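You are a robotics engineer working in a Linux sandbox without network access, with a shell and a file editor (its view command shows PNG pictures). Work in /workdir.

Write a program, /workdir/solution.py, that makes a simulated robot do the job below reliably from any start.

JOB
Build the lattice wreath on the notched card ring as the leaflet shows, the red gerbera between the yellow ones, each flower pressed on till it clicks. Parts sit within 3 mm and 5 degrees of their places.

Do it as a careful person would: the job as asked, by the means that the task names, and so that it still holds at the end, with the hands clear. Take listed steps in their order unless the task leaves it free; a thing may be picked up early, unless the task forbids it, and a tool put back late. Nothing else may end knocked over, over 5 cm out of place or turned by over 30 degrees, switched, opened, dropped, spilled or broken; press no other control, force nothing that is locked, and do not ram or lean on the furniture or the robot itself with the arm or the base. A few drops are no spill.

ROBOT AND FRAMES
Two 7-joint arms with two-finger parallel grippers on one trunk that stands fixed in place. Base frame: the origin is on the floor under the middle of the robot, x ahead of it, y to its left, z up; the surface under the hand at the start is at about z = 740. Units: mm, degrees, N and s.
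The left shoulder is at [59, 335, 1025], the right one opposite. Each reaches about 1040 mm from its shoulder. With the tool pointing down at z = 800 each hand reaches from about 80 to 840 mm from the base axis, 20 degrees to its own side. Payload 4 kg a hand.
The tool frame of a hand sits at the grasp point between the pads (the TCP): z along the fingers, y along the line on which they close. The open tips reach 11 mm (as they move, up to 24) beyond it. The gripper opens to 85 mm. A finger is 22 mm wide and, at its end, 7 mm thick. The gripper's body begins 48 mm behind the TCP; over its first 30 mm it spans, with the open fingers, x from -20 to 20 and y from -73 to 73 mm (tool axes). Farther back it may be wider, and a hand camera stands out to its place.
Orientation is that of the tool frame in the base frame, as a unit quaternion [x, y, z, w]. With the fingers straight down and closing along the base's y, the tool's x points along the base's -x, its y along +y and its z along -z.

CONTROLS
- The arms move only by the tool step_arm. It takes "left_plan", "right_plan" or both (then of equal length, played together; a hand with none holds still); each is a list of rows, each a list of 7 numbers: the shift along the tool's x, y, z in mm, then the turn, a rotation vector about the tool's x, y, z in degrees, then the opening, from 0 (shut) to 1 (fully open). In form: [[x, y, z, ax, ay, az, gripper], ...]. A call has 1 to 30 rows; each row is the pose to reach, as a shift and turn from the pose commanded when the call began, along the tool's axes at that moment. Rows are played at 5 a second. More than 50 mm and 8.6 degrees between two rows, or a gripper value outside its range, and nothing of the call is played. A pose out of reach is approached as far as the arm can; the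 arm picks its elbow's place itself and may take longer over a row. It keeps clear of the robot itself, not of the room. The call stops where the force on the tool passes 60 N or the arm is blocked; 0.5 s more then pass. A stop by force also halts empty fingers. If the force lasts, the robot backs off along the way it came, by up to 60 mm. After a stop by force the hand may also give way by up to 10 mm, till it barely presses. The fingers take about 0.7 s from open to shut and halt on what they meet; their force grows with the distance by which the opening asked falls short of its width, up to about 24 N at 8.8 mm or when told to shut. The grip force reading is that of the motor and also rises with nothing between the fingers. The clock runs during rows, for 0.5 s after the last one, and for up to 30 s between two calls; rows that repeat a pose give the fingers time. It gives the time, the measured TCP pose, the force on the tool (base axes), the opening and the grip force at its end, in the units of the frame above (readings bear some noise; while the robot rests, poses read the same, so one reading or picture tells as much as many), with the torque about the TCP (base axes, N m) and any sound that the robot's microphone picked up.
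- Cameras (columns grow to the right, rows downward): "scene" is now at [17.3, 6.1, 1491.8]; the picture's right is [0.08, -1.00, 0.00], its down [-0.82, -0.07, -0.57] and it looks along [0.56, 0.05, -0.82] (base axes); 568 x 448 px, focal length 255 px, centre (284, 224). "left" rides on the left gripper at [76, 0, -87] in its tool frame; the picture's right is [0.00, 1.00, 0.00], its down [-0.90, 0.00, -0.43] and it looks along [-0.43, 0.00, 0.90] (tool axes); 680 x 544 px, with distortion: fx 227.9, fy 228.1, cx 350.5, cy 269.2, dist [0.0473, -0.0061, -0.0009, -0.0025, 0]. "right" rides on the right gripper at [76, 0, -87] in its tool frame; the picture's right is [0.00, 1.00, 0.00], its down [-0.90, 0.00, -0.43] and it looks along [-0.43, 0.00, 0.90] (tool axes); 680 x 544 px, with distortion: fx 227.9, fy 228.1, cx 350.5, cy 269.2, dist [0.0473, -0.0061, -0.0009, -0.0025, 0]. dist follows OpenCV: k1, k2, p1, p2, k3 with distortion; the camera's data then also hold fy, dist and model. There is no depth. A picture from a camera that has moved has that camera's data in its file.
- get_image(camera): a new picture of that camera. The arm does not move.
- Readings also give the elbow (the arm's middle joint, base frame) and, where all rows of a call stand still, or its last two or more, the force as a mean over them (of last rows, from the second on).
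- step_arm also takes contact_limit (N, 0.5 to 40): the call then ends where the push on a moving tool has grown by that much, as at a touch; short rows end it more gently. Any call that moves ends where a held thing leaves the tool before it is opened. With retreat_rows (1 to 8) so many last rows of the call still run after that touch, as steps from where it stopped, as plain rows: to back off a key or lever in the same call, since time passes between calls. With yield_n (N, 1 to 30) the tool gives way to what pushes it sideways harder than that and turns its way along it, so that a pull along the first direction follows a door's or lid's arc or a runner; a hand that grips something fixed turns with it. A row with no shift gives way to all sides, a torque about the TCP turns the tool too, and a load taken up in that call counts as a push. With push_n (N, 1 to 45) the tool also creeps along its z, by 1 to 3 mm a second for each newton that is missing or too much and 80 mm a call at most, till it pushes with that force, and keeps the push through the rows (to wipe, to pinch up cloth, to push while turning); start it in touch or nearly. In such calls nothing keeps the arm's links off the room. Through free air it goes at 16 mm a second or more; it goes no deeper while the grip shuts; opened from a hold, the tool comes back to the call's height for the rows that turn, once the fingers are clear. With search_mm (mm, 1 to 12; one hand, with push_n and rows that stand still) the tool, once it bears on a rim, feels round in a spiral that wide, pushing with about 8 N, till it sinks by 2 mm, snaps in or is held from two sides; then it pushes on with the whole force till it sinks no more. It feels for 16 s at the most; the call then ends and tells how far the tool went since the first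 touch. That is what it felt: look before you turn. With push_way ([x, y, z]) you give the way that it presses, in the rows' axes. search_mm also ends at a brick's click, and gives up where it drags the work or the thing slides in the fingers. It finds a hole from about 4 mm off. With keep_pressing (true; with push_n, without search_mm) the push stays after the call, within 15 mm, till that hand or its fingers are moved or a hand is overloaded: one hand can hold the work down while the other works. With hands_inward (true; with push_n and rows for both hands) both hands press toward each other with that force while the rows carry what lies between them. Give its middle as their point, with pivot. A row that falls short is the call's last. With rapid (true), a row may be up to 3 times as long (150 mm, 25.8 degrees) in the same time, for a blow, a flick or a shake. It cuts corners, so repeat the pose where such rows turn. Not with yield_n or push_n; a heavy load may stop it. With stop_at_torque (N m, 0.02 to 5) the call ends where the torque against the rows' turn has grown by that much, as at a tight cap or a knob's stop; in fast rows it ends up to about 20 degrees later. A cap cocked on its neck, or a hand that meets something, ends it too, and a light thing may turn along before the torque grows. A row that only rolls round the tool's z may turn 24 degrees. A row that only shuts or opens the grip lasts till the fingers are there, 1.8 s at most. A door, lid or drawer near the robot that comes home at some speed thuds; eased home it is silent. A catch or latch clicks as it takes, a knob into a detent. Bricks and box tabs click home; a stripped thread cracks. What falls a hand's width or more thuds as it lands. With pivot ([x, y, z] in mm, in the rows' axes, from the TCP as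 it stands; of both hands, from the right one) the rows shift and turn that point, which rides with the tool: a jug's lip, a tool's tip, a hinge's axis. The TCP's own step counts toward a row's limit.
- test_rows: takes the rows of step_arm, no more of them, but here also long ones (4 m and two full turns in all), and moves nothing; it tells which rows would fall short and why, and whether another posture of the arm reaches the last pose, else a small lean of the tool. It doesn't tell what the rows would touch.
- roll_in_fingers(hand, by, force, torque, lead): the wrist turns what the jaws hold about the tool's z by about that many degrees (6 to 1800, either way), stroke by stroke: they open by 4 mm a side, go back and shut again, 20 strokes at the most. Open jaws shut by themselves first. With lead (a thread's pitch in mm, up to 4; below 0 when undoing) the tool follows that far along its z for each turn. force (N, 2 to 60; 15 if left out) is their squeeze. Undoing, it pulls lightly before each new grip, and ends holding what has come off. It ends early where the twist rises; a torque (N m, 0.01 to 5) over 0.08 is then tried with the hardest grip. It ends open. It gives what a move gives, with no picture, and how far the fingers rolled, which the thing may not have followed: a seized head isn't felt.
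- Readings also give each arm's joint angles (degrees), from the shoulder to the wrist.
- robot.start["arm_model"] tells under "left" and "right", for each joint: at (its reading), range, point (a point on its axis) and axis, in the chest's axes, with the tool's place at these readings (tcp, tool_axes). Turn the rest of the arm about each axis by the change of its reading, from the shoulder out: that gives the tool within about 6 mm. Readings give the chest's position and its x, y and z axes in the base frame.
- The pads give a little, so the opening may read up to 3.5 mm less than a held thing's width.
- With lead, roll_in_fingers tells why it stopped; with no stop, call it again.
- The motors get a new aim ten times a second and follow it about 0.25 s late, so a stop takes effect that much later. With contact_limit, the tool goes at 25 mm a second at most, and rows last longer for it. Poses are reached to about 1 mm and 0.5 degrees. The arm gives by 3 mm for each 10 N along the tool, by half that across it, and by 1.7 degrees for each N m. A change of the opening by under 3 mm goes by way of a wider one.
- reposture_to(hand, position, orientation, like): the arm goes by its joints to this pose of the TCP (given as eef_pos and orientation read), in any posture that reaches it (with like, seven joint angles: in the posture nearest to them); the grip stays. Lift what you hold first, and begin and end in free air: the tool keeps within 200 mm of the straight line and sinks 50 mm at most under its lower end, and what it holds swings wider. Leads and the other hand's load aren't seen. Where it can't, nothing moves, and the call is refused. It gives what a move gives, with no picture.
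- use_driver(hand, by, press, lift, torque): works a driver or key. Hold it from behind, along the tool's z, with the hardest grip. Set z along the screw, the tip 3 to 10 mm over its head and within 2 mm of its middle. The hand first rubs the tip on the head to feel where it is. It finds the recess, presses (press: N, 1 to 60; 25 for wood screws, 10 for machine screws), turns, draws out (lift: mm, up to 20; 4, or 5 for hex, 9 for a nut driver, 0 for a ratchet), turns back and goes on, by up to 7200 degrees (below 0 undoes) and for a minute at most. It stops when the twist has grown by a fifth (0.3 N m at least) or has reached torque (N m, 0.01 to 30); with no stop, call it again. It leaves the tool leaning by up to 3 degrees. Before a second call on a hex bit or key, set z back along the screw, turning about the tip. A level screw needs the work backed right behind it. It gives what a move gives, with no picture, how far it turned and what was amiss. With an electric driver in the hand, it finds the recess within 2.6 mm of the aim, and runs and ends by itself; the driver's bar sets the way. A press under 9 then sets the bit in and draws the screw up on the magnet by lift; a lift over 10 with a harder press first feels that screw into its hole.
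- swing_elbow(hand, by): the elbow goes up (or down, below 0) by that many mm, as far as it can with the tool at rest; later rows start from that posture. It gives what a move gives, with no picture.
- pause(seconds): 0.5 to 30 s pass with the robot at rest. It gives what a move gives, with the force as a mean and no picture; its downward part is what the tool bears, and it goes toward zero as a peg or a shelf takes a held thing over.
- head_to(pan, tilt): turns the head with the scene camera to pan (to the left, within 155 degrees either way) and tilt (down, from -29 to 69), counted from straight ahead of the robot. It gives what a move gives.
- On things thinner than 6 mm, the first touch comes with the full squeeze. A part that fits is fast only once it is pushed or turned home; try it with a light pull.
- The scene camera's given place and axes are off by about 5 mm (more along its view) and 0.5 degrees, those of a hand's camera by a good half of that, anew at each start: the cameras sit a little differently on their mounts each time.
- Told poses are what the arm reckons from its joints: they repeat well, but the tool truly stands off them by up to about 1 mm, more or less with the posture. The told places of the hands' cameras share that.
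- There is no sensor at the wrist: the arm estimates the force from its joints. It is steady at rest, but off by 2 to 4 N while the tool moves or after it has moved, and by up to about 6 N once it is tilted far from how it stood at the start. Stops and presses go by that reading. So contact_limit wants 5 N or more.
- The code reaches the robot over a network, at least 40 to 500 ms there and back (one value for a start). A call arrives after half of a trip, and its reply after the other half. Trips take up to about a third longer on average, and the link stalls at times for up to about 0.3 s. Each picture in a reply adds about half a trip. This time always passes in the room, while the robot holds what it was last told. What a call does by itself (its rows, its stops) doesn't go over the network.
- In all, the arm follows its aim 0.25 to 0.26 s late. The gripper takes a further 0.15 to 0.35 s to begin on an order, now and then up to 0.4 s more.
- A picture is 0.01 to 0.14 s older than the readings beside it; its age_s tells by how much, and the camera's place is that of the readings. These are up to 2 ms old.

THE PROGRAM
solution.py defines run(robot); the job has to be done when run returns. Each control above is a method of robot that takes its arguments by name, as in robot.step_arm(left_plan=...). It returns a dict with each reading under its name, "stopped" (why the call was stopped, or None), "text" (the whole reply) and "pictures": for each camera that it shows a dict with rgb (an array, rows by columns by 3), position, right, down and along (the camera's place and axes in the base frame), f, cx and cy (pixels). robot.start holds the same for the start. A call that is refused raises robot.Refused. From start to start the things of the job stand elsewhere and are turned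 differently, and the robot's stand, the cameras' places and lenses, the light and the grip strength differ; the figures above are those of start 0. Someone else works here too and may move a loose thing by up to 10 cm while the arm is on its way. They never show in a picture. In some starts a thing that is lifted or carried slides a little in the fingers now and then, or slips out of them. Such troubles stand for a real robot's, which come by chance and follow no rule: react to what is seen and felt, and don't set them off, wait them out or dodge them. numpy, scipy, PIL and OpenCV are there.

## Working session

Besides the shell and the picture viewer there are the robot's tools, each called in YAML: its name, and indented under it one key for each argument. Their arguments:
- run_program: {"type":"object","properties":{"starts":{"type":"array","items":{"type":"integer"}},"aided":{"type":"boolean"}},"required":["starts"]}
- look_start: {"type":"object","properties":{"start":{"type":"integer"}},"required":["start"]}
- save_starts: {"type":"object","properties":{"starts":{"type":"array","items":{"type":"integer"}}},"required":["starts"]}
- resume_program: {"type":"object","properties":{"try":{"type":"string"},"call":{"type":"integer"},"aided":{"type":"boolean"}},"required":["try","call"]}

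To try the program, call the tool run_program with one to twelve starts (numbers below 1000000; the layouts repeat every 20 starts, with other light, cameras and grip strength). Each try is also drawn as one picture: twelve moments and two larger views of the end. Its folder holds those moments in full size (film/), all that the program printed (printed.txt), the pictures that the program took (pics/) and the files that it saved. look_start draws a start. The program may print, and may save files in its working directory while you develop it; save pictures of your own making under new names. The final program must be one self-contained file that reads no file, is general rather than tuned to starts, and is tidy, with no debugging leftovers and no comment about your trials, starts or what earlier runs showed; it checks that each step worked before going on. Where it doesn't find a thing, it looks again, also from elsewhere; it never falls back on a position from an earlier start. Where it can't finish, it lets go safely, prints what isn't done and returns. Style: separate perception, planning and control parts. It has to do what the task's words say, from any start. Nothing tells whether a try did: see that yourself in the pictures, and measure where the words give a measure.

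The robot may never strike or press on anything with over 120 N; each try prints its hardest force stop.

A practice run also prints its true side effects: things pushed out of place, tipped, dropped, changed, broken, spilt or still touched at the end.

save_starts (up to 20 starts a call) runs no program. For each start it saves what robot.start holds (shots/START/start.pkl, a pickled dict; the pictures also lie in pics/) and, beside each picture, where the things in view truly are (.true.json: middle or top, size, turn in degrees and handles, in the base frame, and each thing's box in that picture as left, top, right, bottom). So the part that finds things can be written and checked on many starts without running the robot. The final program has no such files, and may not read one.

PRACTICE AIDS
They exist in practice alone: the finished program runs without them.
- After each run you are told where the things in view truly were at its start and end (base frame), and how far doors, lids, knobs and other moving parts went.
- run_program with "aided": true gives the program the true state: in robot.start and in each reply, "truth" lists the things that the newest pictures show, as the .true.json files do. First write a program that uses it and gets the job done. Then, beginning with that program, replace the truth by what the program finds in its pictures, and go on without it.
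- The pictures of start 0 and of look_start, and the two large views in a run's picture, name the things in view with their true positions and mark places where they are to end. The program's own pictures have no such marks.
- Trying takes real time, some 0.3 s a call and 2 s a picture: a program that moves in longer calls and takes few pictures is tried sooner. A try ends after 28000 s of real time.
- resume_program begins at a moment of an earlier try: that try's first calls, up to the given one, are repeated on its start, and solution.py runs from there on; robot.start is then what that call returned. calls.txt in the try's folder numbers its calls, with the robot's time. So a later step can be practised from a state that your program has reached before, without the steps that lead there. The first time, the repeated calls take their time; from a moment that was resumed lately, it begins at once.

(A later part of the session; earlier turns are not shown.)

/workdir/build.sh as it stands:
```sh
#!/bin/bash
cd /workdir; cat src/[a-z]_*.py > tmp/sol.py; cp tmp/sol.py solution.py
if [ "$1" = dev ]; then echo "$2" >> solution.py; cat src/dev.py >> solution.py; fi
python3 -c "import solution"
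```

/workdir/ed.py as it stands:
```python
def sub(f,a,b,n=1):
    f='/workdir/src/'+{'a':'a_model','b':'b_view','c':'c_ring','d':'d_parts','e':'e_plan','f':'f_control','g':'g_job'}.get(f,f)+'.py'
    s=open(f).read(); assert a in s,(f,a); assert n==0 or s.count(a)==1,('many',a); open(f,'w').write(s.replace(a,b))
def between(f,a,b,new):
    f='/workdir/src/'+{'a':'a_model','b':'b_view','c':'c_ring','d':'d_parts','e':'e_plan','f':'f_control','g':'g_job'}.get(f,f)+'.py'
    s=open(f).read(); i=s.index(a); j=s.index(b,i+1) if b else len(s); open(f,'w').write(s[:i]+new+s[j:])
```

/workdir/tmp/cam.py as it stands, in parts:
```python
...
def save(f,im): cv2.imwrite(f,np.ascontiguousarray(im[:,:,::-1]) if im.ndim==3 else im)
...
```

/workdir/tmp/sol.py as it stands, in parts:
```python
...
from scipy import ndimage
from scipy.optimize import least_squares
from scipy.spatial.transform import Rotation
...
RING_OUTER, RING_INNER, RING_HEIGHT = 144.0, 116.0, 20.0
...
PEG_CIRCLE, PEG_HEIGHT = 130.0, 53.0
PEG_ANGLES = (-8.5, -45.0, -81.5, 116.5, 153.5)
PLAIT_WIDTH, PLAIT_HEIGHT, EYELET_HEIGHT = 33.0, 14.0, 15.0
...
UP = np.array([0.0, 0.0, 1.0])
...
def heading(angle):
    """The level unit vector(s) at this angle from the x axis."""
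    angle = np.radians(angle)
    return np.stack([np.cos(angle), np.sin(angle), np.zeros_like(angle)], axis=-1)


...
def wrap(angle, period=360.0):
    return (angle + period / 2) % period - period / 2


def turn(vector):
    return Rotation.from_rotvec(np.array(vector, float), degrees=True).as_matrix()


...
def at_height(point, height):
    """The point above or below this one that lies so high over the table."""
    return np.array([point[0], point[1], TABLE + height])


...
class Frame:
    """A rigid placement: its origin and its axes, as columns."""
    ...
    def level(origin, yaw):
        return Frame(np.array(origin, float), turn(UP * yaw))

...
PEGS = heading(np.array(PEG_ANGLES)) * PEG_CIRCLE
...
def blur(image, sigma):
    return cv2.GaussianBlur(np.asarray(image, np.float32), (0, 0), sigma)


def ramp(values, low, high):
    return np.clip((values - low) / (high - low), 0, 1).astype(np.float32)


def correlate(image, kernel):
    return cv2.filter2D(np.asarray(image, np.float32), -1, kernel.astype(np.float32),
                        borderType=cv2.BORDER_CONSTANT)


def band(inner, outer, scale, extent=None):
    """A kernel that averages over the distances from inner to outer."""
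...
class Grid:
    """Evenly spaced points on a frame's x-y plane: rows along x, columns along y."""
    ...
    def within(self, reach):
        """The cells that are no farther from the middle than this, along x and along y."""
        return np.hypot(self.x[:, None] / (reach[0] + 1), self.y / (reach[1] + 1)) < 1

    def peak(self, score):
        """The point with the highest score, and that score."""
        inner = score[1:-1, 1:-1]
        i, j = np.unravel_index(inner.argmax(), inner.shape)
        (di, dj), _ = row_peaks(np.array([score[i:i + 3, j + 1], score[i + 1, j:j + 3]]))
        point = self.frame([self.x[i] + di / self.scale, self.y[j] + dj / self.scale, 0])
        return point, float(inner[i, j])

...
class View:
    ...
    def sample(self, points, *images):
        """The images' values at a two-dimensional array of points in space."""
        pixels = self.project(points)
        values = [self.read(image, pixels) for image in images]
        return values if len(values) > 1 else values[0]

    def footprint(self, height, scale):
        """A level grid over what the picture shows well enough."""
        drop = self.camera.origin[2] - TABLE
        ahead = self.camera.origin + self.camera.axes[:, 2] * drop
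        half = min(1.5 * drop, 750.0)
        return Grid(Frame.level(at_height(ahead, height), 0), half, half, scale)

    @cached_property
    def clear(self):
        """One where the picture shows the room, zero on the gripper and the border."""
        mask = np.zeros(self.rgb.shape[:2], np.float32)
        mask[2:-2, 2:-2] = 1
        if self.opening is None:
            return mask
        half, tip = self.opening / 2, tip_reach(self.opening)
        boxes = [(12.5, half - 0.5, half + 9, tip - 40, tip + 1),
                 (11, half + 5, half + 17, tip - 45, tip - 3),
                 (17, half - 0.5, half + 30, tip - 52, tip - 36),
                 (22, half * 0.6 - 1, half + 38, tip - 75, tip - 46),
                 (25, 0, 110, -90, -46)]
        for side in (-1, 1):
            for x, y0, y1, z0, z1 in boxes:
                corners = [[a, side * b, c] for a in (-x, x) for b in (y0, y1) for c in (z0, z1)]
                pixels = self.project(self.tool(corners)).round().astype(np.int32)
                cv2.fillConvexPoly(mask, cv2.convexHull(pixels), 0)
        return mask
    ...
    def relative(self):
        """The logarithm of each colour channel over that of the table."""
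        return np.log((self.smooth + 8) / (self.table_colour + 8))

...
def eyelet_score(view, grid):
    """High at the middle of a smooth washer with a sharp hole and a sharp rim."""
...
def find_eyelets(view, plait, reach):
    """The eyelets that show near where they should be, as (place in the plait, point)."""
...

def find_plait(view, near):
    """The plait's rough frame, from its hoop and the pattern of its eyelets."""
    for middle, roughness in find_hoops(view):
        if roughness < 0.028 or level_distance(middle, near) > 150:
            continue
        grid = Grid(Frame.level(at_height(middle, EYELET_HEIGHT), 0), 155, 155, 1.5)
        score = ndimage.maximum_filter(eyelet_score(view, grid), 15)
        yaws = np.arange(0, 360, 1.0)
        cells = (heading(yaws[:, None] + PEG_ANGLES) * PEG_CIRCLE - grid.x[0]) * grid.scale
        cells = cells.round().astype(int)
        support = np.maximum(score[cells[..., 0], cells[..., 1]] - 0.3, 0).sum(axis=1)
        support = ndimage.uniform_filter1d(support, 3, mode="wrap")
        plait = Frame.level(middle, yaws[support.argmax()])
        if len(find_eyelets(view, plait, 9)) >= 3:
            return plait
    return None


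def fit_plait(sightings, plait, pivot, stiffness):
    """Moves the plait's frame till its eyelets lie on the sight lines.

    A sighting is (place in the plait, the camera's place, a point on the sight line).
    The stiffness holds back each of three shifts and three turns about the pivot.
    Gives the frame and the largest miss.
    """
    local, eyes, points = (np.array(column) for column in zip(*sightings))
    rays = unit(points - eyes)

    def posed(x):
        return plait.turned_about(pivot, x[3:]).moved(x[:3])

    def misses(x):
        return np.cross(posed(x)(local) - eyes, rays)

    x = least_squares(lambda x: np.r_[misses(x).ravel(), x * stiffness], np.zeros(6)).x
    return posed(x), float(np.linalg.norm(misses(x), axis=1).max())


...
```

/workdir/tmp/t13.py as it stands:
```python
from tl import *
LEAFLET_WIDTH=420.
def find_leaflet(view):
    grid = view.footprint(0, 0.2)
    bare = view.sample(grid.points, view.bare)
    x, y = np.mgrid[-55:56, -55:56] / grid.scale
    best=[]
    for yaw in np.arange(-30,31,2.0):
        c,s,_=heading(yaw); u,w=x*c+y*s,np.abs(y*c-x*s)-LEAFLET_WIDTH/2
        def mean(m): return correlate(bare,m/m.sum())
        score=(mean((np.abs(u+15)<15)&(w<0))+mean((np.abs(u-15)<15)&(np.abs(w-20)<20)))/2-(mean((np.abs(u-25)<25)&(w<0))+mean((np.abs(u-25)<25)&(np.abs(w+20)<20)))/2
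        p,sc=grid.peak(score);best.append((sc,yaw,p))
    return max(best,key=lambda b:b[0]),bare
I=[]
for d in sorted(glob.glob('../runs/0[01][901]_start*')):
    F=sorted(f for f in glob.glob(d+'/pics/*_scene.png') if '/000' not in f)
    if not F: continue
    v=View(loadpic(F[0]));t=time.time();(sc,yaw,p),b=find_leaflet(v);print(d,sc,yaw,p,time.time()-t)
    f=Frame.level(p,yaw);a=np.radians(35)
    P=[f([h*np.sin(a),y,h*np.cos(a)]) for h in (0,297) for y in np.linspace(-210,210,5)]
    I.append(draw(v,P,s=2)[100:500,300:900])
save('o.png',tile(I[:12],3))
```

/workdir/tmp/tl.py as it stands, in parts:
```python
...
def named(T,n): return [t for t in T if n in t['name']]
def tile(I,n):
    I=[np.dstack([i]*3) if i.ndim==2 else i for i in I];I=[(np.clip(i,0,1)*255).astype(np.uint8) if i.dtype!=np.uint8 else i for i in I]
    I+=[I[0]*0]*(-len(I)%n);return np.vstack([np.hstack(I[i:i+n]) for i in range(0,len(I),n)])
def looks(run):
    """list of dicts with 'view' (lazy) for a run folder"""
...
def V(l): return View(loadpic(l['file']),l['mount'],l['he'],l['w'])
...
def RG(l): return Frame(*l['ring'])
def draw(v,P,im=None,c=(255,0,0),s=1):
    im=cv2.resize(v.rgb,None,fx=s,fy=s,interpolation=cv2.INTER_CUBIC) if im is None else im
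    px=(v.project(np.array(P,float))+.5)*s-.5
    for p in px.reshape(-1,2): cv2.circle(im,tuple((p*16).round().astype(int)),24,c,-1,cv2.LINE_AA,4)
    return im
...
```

```bash
cd /workdir
cd tmp; export OMP_NUM_THREADS=1; python3 - <<'E'
from tl import *
I=[]
for d in sorted(glob.glob('../runs/0[01][901]_start*')):
    if not os.path.exists(d+'/log.pkl'): continue
    L=looks(d.split('/')[-1])
    E=[l for l in L.values() if 'eyelet_sightings' in l['where'] and not l['held']]
    for l in E:
        v=V(l);r=RG(l);seat=r@Frame.level(UP*20,0);S=[]
        for local in PEGS[:3]+UP*15:
            g=Grid(Frame(seat(local),seat.axes),13,13,2);S.append(g.peak(eyelet_score(v,g)*g.within((2,2)))[1])
        print(d,l['n'],np.array(S))
        I.append(draw(v,seat(PEGS+UP*15),s=1)[:330,40:640])
save('o.png',tile(I,3))
E
```

```text
../runs/009_start0 228 [0.06 0.2  0.03]
../runs/009_start0 231 [0.2  0.23 0.1 ]
../runs/009_start0 234 [0.23 0.2  0.14]
../runs/009_start0 237 [0.23 0.23 0.19]
../runs/009_start0 240 [0.23 0.22 0.15]
../runs/009_start0 243 [0.28 0.22 0.18]
../runs/009_start0 249 [0.44 0.4  0.57]
../runs/009_start19 220 [0.16 0.31 0.44]
../runs/009_start19 223 [0.17 0.28 0.14]
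../runs/009_start19 226 [0.16 0.27 0.18]
../runs/009_start19 229 [0.18 0.28 0.24]
../runs/009_start19 232 [0.2  0.23 0.27]
../runs/009_start19 235 [0.16 0.29 0.14]
../runs/009_start19 241 [0.45 0.44 0.55]
../runs/010_start0 263 [0.23 0.33 0.08]
../runs/010_start0 268 [0.44 0.39 0.63]
../runs/010_start12 217 [0.27 0.28 0.35]
../runs/010_start12 220 [0.29 0.23 0.1 ]
../runs/010_start12 223 [0.29 0.22 0.09]
../runs/010_start12 226 [0.26 0.19 0.4 ]
../runs/010_start12 229 [0.26 0.27 0.41]
../runs/010_start12 232 [0.26 0.21 0.43]
../runs/010_start12 238 [0.46 0.42 0.56]
../runs/010_start14 315 [0.21 0.1  0.07]
../runs/010_start14 318 [0.19 0.12 0.42]
../runs/010_start14 321 [0.2  0.16 0.4 ]
../runs/010_start14 324 [0.23 0.1  0.41]
../runs/010_start14 329 [0.45 0.36 0.54]
../runs/010_start2 215 [0.08 0.14 0.1 ]
../runs/010_start2 218 [0.18 0.19 0.27]
../runs/010_start2 221 [0.15 0.15 0.26]
../runs/010_start2 224 [0.13 0.15 0.24]
../runs/010_start2 227 [0.13 0.21 0.12]
../runs/010_start2 230 [0.16 0.19 0.19]
../runs/010_start2 236 [0.44 0.33 0.53]
../runs/010_start3 235 [0.11 0.16 0.04]
../runs/010_start3 238 [0.24 0.17 0.36]
../runs/010_start3 243 [0.44 0.4  0.6 ]
../runs/010_start9 224 [0.16 0.33 0.44]
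../runs/010_start9 227 [0.26 0.23 0.14]
../runs/010_start9 232 [0.47 0.4  0.53]
../runs/011_start6 270 [0.21 0.08 0.13]
../runs/011_start6 273 [0.24 0.27 0.4 ]
../runs/011_start6 278 [0.4  0.39 0.59]
```

View /workdir/tmp/o.png

```text
read_image /workdir/tmp/o.png failed: ret.returncode=1, ret.stderr=b'convert: the picture is 1800x4950 pixels; each side may be at most 4096\n'
```

```bash
cd /workdir/tmp; export OMP_NUM_THREADS=1; python3 - <<'E'
from tl import *
I=[]
for d,n in [('011_start6',273),('011_start6',278),('010_start2',236),('009_start19',241)]:
    l=looks(d)[n];v=V(l);r=RG(l);seat=r@Frame.level(UP*20,0)
    I.append(cv2.resize(v.rgb[:300,120:580],(680,544-100),interpolation=cv2.INTER_CUBIC))
for d in ('011_start2','011_start5'):
    L=looks(d);E=[l for l in L.values() if 'fetch_plait' in l['where'] or 'find_hoop' in l['where']]
    for l in E[2:]: print(d,l['n'],l['where'][-1],l['told'],[ (t['centre'],t['yaw'],t['tilt']) for t in named(l['truth'],'plait')])
    I.append(V(E[2]).rgb[:444])
save('o.png',tile(I,3))
E
```

```text
011_start2 293 fetch_plait [ 489.4  278.6 1075.3] [([486.0, 304.0, 769.0], -89.0, 0)]
011_start2 295 fetch_plait [546.2 335.9 956.2] [([486.0, 304.0, 769.0], -89.0, 0)]
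011_start2 300 fetch_plait [ 488.7  279.2 1075.9] [([486.0, 304.0, 769.0], -89.0, 0)]
011_start2 305 fetch_plait [ 489.   279.9 1075.2] [([486.0, 304.0, 769.0], -89.0, 0)]
011_start2 310 fetch_plait [ 488.2  279.4 1075.8] [([486.0, 304.0, 769.0], -89.0, 0)]
011_start2 315 fetch_plait [ 488.7  279.4 1075.7] [([486.0, 304.0, 769.0], -89.0, 0)]
011_start2 320 fetch_plait [ 489.1  279.3 1075.7] [([486.0, 304.0, 769.0], -89.0, 0)]
011_start2 325 fetch_plait [ 489.1  279.3 1076. ] [([486.0, 304.0, 769.0], -89.0, 0)]
011_start2 330 fetch_plait [ 489.2  279.3 1075.7] [([486.0, 304.0, 769.0], -89.0, 0)]
011_start2 335 fetch_plait [ 489.2  279.8 1075.8] [([486.0, 304.0, 769.0], -89.0, 0)]
011_start2 337 fetch_plait [547.2 336.4 956.1] [([486.0, 304.0, 769.0], -89.0, 0)]
011_start2 342 fetch_plait [ 489.2  279.6 1076.1] [([486.0, 304.0, 769.0], -89.0, 0)]
011_start2 347 fetch_plait [ 489.4  279.2 1076.4] [([486.0, 304.0, 769.0], -89.0, 0)]
011_start5 224 fetch_plait [ 458.6  253.3 1075.6] [([451.0, 284.0, 769.0], -91.0, 0)]
011_start5 229 fetch_plait [ 458.3  252.7 1076.3] [([451.0, 284.0, 769.0], -91.0, 0)]
011_start5 234 fetch_plait [ 458.3  252.3 1075.5] [([451.0, 284.0, 769.0], -91.0, 0)]
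011_start5 239 fetch_plait [ 458.8  252.4 1075.9] [([451.0, 284.0, 769.0], -91.0, 0)]
011_start5 244 fetch_plait [ 458.4  252.3 1076.6] [([451.0, 284.0, 769.0], -91.0, 0)]
011_start5 249 fetch_plait [ 458.5  252.3 1076.3] [([451.0, 284.0, 769.0], -91.0, 0)]
011_start5 251 fetch_plait [500.9 246.3 955.9] [([451.0, 284.0, 769.0], -91.0, 0)]
011_start5 256 fetch_plait [ 458.8  252.1 1075.9] [([451.0, 284.0, 769.0], -91.0, 0)]
011_start5 261 fetch_plait [ 458.8  253.  1076.1] [([451.0, 284.0, 769.0], -91.0, 0)]
011_start5 266 fetch_plait [ 458.8  252.6 1076.1] [([451.0, 284.0, 769.0], -91.0, 0)]
011_start5 271 fetch_plait [ 459.1  252.5 1076. ] [([451.0, 284.0, 769.0], -91.0, 0)]
011_start5 276 fetch_plait [ 458.8  253.  1076.4] [([451.0, 284.0, 769.0], -91.0, 0)]
011_start5 278 fetch_plait [422.7 224.6 955.9] [([451.0, 284.0, 769.0], -91.0, 0)]
```

View /workdir/tmp/o.png

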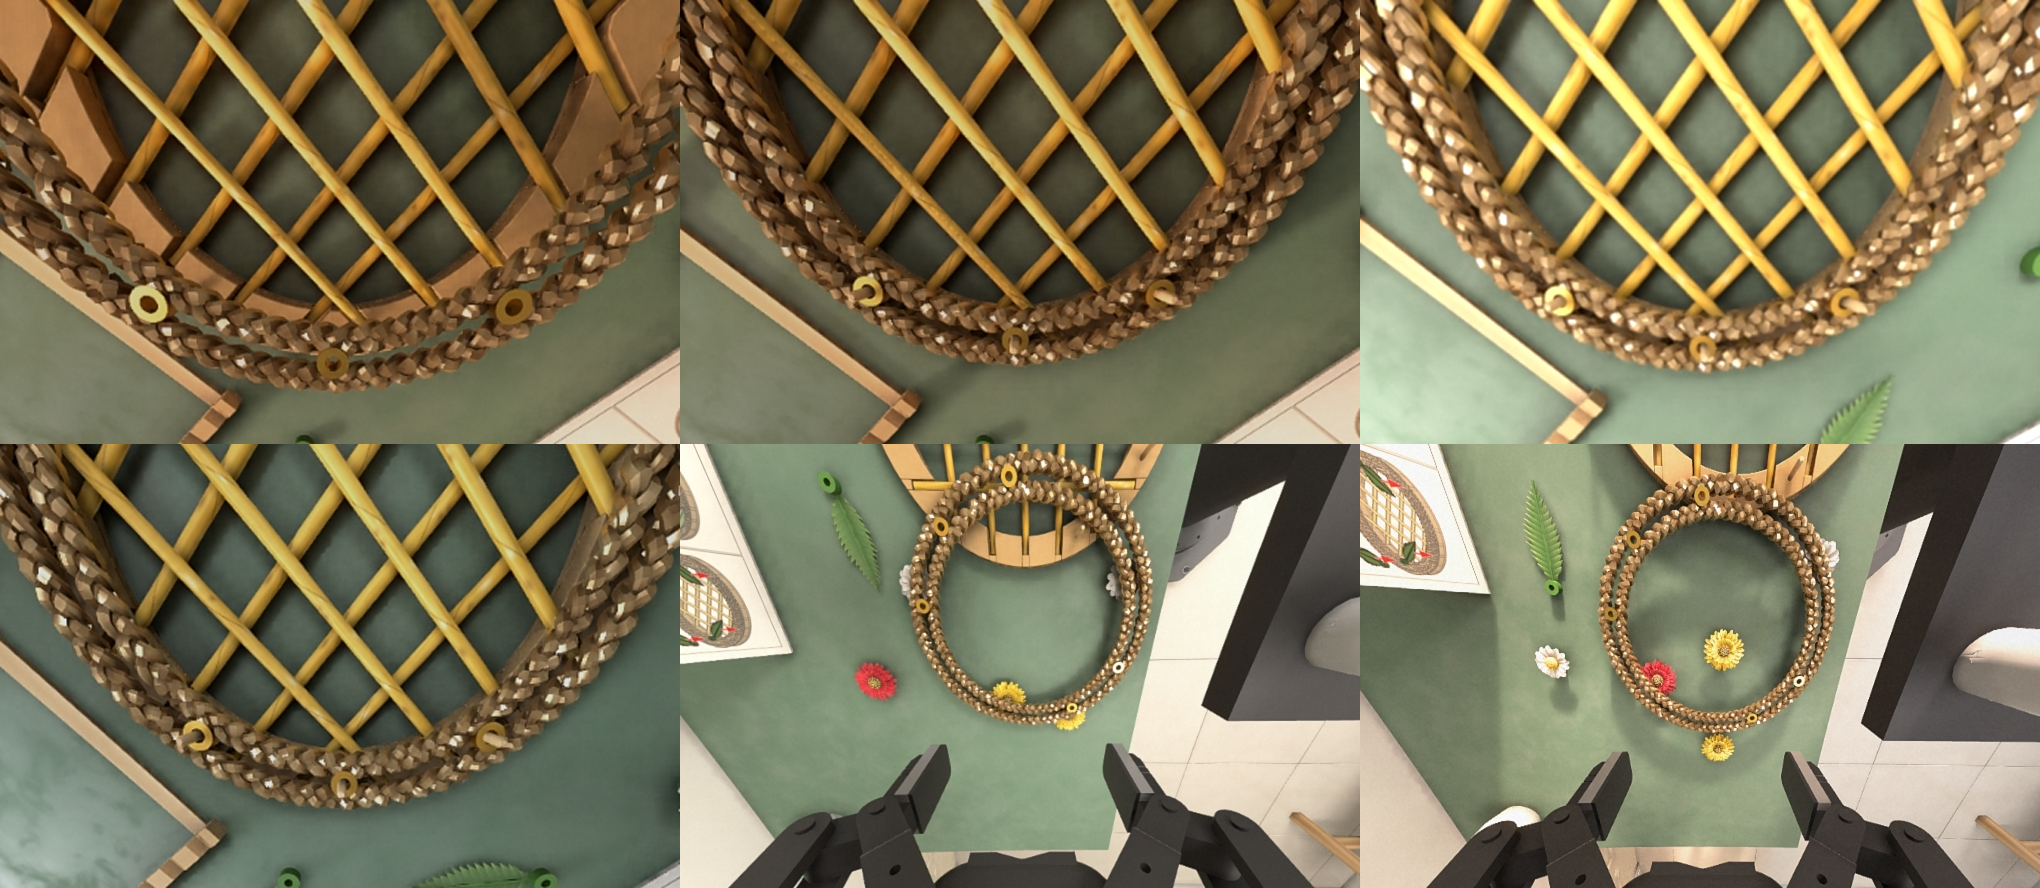

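```bash
cd /workdir/tmp; export OMP_NUM_THREADS=1; cat > t15.py <<'E'
from tl import *
def woven(v):
    gx,gy=np.gradient(v.relative[...,0])
    xx,yy,xy=(blur(a*b,2.5) for a,b in ((gx,gx),(gy,gy),(gx,gy)))
    least=np.sqrt(np.maximum((xx+yy)/2-np.hypot((xx-yy)/2,xy),0))
    return least
I=[]
for d,n in [('011_start6',278),('011_start2',293),('011_start8',360),('010_start14',329),('010_start3',243),('009_start19',None)]:
    L=looks(d);l=L[n] if n else [l for l in L.values() if 'fetch_plait' in l['where']][0];v=V(l)
    w=woven(v)
    I+=[v.rgb[:400],np.dstack([w/0.08,w/0.08*ramp(blur(v.warm,1),.1,.2),w/0.08*ramp(blur(v.warm,1),.1,.2)])[:400]]
save('o.png',cv2.resize(tile(I,4),None,fx=.75,fy=.75,interpolation=cv2.INTER_AREA))
E
python3 t15.py
```

```text
(no output)
```

View /workdir/tmp/o.png

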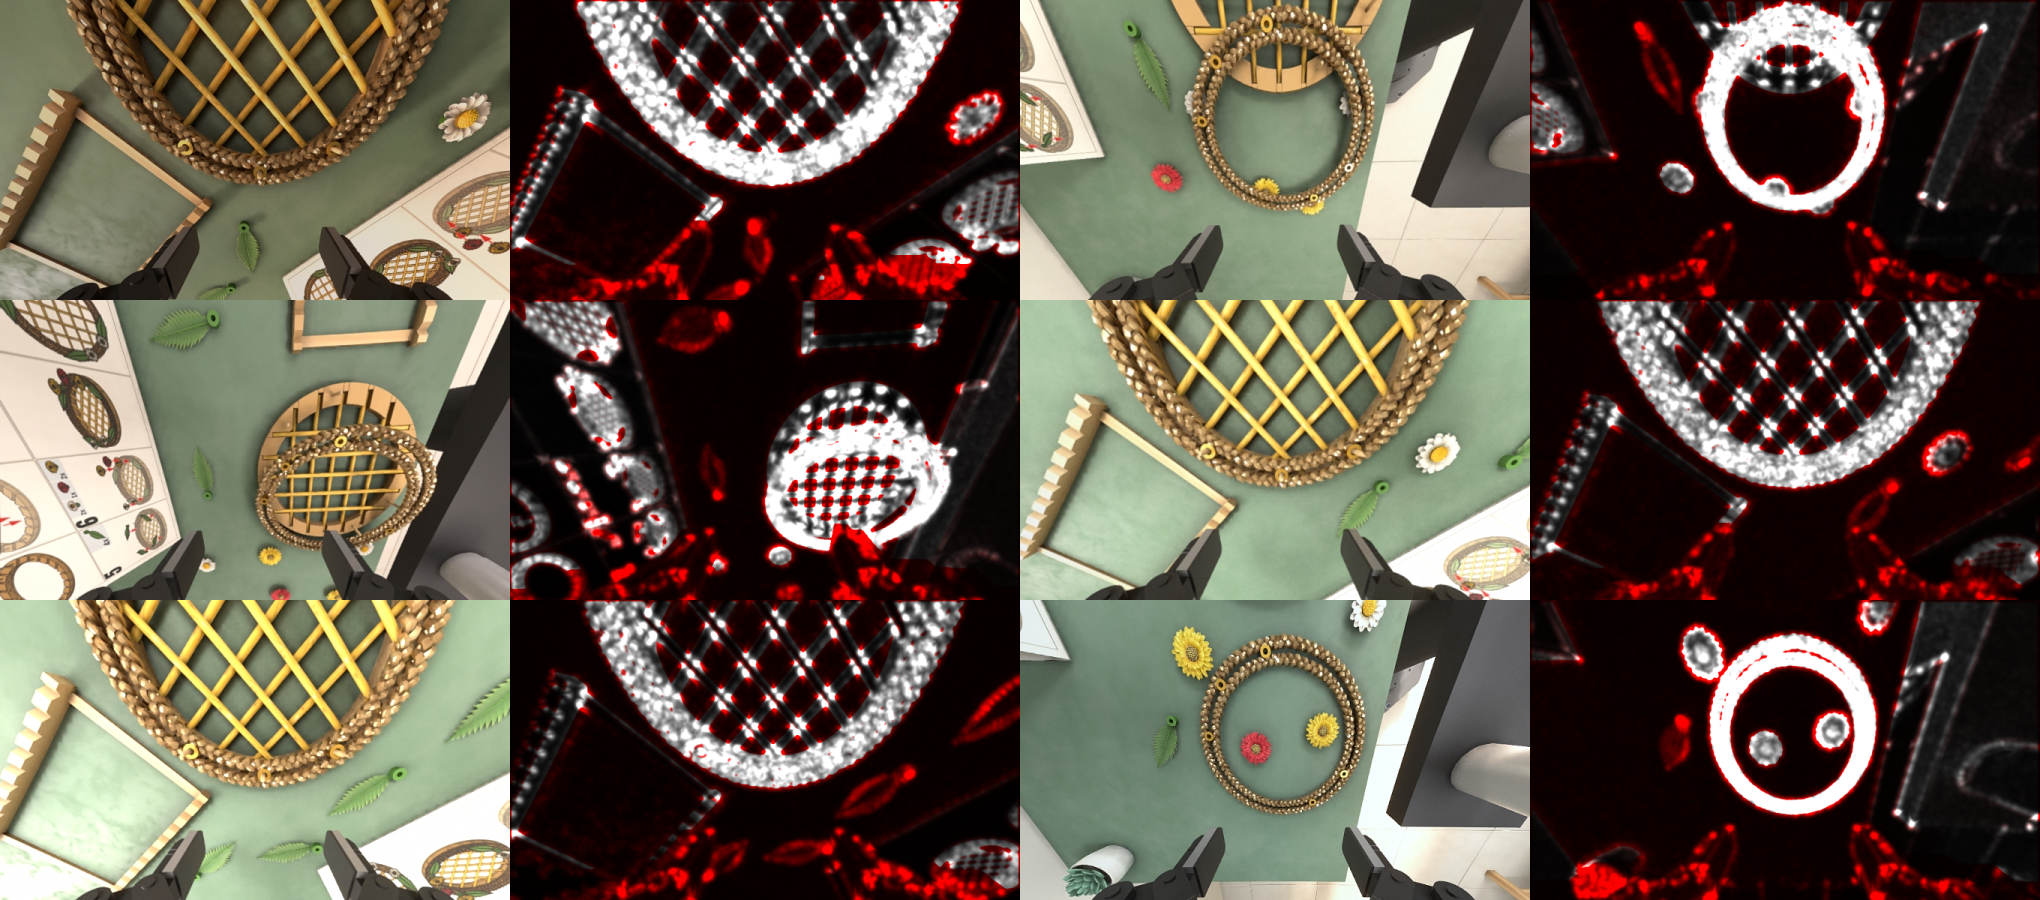

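```bash
cd /workdir; cp -r src src_011; python3 - <<'E'
import sys; sys.path.insert(0,'/workdir')
from ed import *
sub('a','from scipy.optimize import least_squares','from scipy.optimize import least_squares, minimize')
sub('b','''    @cached_property
    def bare(self):''','''    @cached_property
    def woven(self):
        """Near one on the plait, which is brown and has a grain in all directions."""
        down, right = np.gradient(self.relative[..., 0])
        xx, yy, xy = (blur(a * b, 1.2) for a, b in ((down, down), (right, right), (down, right)))
        grain = np.sqrt(np.maximum((xx + yy) / 2 - np.hypot((xx - yy) / 2, xy), 0))
        return blur(ramp(grain, 0.015, 0.05) * ramp(self.warm, 0.1, 0.2)
                    * ramp(self.rich - self.warm, 0.08, -0.02), 1.5)

    @cached_property
    def bare(self):''')
between('d','def find_plait(view, near):','def fit_plait(','''def spot_plait(view):
    """About where the plait's middle is, or None."""
    grid = view.footprint(PLAIT_HEIGHT, 0.25)
    woven = view.sample(grid.points, view.woven)
    middle, score = grid.peak(correlate(woven, band(RING_INNER, RING_OUTER, grid.scale))
                              - correlate(woven, band(RING_OUTER + 15, RING_OUTER + 40, grid.scale)))
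    return at_height(middle, 0) if score > 0.35 else None


def weave_match(view, plait):
    """For each direction from the plait's middle: how well its rim shows, and if in sight."""
    radii = PEG_CIRCLE + np.array([-13, -8, 8, 13, -25, -20, 20, 25.0])
    points = plait(heading(np.arange(0, 360, 2.0)) * radii[:, None, None] + UP * PLAIT_HEIGHT / 2)
    woven, clear = view.sample(points, view.woven, view.clear)
    seen = clear.min(axis=0) > 0.99
    return (woven[:4].mean(axis=0) - woven[4:].mean(axis=0)) * seen, seen


def find_plait(views, middle):
    """The plait's frame, from its rim and the pattern of its eyelets; it may lie on things."""
    def posed(x):
        return Frame(middle + x[:3], turn([x[3] / 2, x[4] / 2, 0]))

    def mismatch(x):
        return -sum(weave_match(view, posed(x))[0].mean() for view in views)

    simplex = np.vstack([np.zeros(5), 15 * np.eye(5)])
    fits = [minimize(mismatch, start, method="Nelder-Mead",
                     options=dict(initial_simplex=simplex + start, xatol=0.3, fatol=0.01))
            for start in np.outer((0, 25, 50), np.eye(5)[2])]
    hoop = posed(min(fits, key=lambda fit: fit.fun).x)
    grid = Grid(hoop @ Frame.level(UP * EYELET_HEIGHT, 0), 155, 155, 1.5)
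    score = np.mean([ndimage.maximum_filter(eyelet_score(view, grid), 13) for view in views], axis=0)
    yaws = np.arange(0, 360, 1.0)
    cells = (heading(yaws[:, None] + PEG_ANGLES) * PEG_CIRCLE - grid.x[0]) * grid.scale
    cells = cells.round().astype(int)
    support = np.maximum(score[cells[..., 0], cells[..., 1]] - 0.3, 0).sum(axis=1)
    return hoop @ Frame.level([0, 0, 0], yaws[ndimage.uniform_filter1d(support, 3, mode="wrap").argmax()])


''')
E
./build.sh; cd tmp; export OMP_NUM_THREADS=1; cat > t15.py <<'E'
from tl import *
I=[]
for d in sorted(glob.glob('../runs/0[01][9012]_start*')):
    if not os.path.exists(d+'/log.pkl'): continue
    L=looks(d.split('/')[-1]);E=[l for l in L.values() if 'fetch_plait' in l['where'] or 'find_hoop' in l['where']];done=[]
    for a,b in zip(E,E[1:]):
        T=named(a['truth'],'plait')
        if b['n']-a['n']>3 or not T or T[0]['centre'] in done: continue
        t=T[0];done.append(t['centre']);vs=[V(a),V(b)];t0=time.time()
        m=spot_plait(vs[0])
        if m is None: print(d,a['n'],'NOT SPOTTED');continue
        p=find_plait(vs,m);dt=time.time()-t0
        S=[(lo,v.camera.origin,pt) for v in vs for lo,pt in find_eyelets(v,p,7)]
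        q,miss=fit_plait(S,p,p.origin,[.01,.01,.05,.1,.1,.01])
        print(d[8:],a['n'],'spot',(m-t['centre'])[:2].round(),'hoop',p(UP*7)-t['centre'],'yaw %.1f tilt %.1f/%d'%(wrap(p.yaw-90-t['yaw']),p.tilt,t['tilt']),'m %.2f'%weave_match(vs[0],p)[0].mean(),len(S),q(UP*7)-t['centre'],'%.1f %.1f miss %.1f t %.1f'%(wrap(q.yaw-90-t['yaw']),q.tilt,miss,dt))
        if t['centre'][2]>750: I+=[draw(vs[0],p(PEGS+UP*15))[:400],vs[0].woven[:400]]
save('o.png',cv2.resize(tile(I,4),None,fx=.7,fy=.7,interpolation=cv2.INTER_AREA))
E
python3 t15.py
```

```text
009_start0 218 spot [ 1. -0.] hoop [2.1  1.67 1.6 ] yaw -1.0 tilt 1.7/0 m 0.80 10 [0.17 0.66 0.36] -0.3 0.1 miss 0.4 t 0.5
009_start19 210 spot [ 0. -0.] hoop [ 0.04 -0.68  2.  ] yaw 1.0 tilt 0.8/0 m 0.89 10 [ 0.84 -0.09  0.67] 0.5 0.2 miss 0.3 t 0.5
010_start0 252 spot [ 0. -0.] hoop [0.98 1.54 1.11] yaw -1.0 tilt 1.2/0 m 0.80 10 [0.04 0.7  0.36] -0.3 0.1 miss 0.5 t 0.5
010_start12 206 spot [-0. -2.] hoop [-0.75 -0.59  1.73] yaw 0.0 tilt 0.8/0 m 0.87 10 [-0.56 -0.92  0.45] 0.2 0.1 miss 0.3 t 0.5
010_start14 305 spot [ 2. -1.] hoop [ 0.8  -0.5   1.22] yaw 1.0 tilt 1.1/0 m 0.72 9 [ 1.96 -0.17  0.58] 0.4 0.2 miss 0.7 t 0.5
010_start2 205 spot [-2. -2.] hoop [-2.22 -1.18  1.49] yaw 1.0 tilt 0.5/0 m 0.88 10 [-1.79 -0.53  0.46] 0.7 0.3 miss 0.9 t 0.5
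010_start3 225 spot [-1. -0.] hoop [0.62 0.2  2.03] yaw -0.0 tilt 0.8/0 m 0.87 10 [-0.2   0.44  0.3 ] -0.1 0.2 miss 0.3 t 0.5
010_start9 214 spot [ 1. -1.] hoop [ 0.91 -0.    1.38] yaw -0.0 tilt 0.6/0 m 0.80 9 [0.3  0.04 0.65] -0.2 0.0 miss 0.5 t 0.5
011_start2 277 spot [-2. -2.] hoop [-2.43 -0.89  1.53] yaw 1.0 tilt 0.5/0 m 0.87 10 [-2.   -0.53  0.28] 0.8 0.3 miss 0.8 t 0.5
011_start2 293 spot [-1.  1.] hoop [ 0.17 -1.74  0.61] yaw 0.0 tilt 2.0/0 m 0.74 6 [-1.38 -1.52  1.26] -0.2 0.5 miss 0.5 t 0.4
011_start5 208 spot [-3. -1.] hoop [-2.02 -0.68  1.49] yaw -0.0 tilt 0.3/0 m 0.83 10 [-2.4  -0.45  0.41] -0.2 0.3 miss 0.6 t 0.5
011_start5 249 spot [-3.  2.] hoop [-1.14 -1.08  1.37] yaw 0.0 tilt 1.9/0 m 0.80 10 [-1.45  0.64  1.26] -0.5 0.3 miss 0.8 t 0.4
011_start6 260 spot [0. 0.] hoop [0.49 1.48 1.8 ] yaw -0.0 tilt 1.0/0 m 0.76 9 [0.1  0.89 0.45] 0.3 0.3 miss 0.4 t 0.5
011_start6 284 spot [-7.  1.] hoop [-0.15  0.91  2.06] yaw 0.0 tilt 0.7/0 m 0.57 7 [ 0.36 -0.37 -0.41] 0.1 0.1 miss 1.0 t 0.4
011_start8 332 spot [-0. -0.] hoop [-0.32  0.48  2.05] yaw 0.0 tilt 0.8/0 m 0.83 10 [0.   0.44 0.77] -0.2 0.0 miss 0.4 t 0.5
011_start8 360 spot [-21.   4.] hoop [ 0.82 -0.5   3.28] yaw -1.0 tilt 18.1/18 m 0.54 9 [-0.15 -0.57  0.29] -1.7 17.7 miss 0.5 t 0.5
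```

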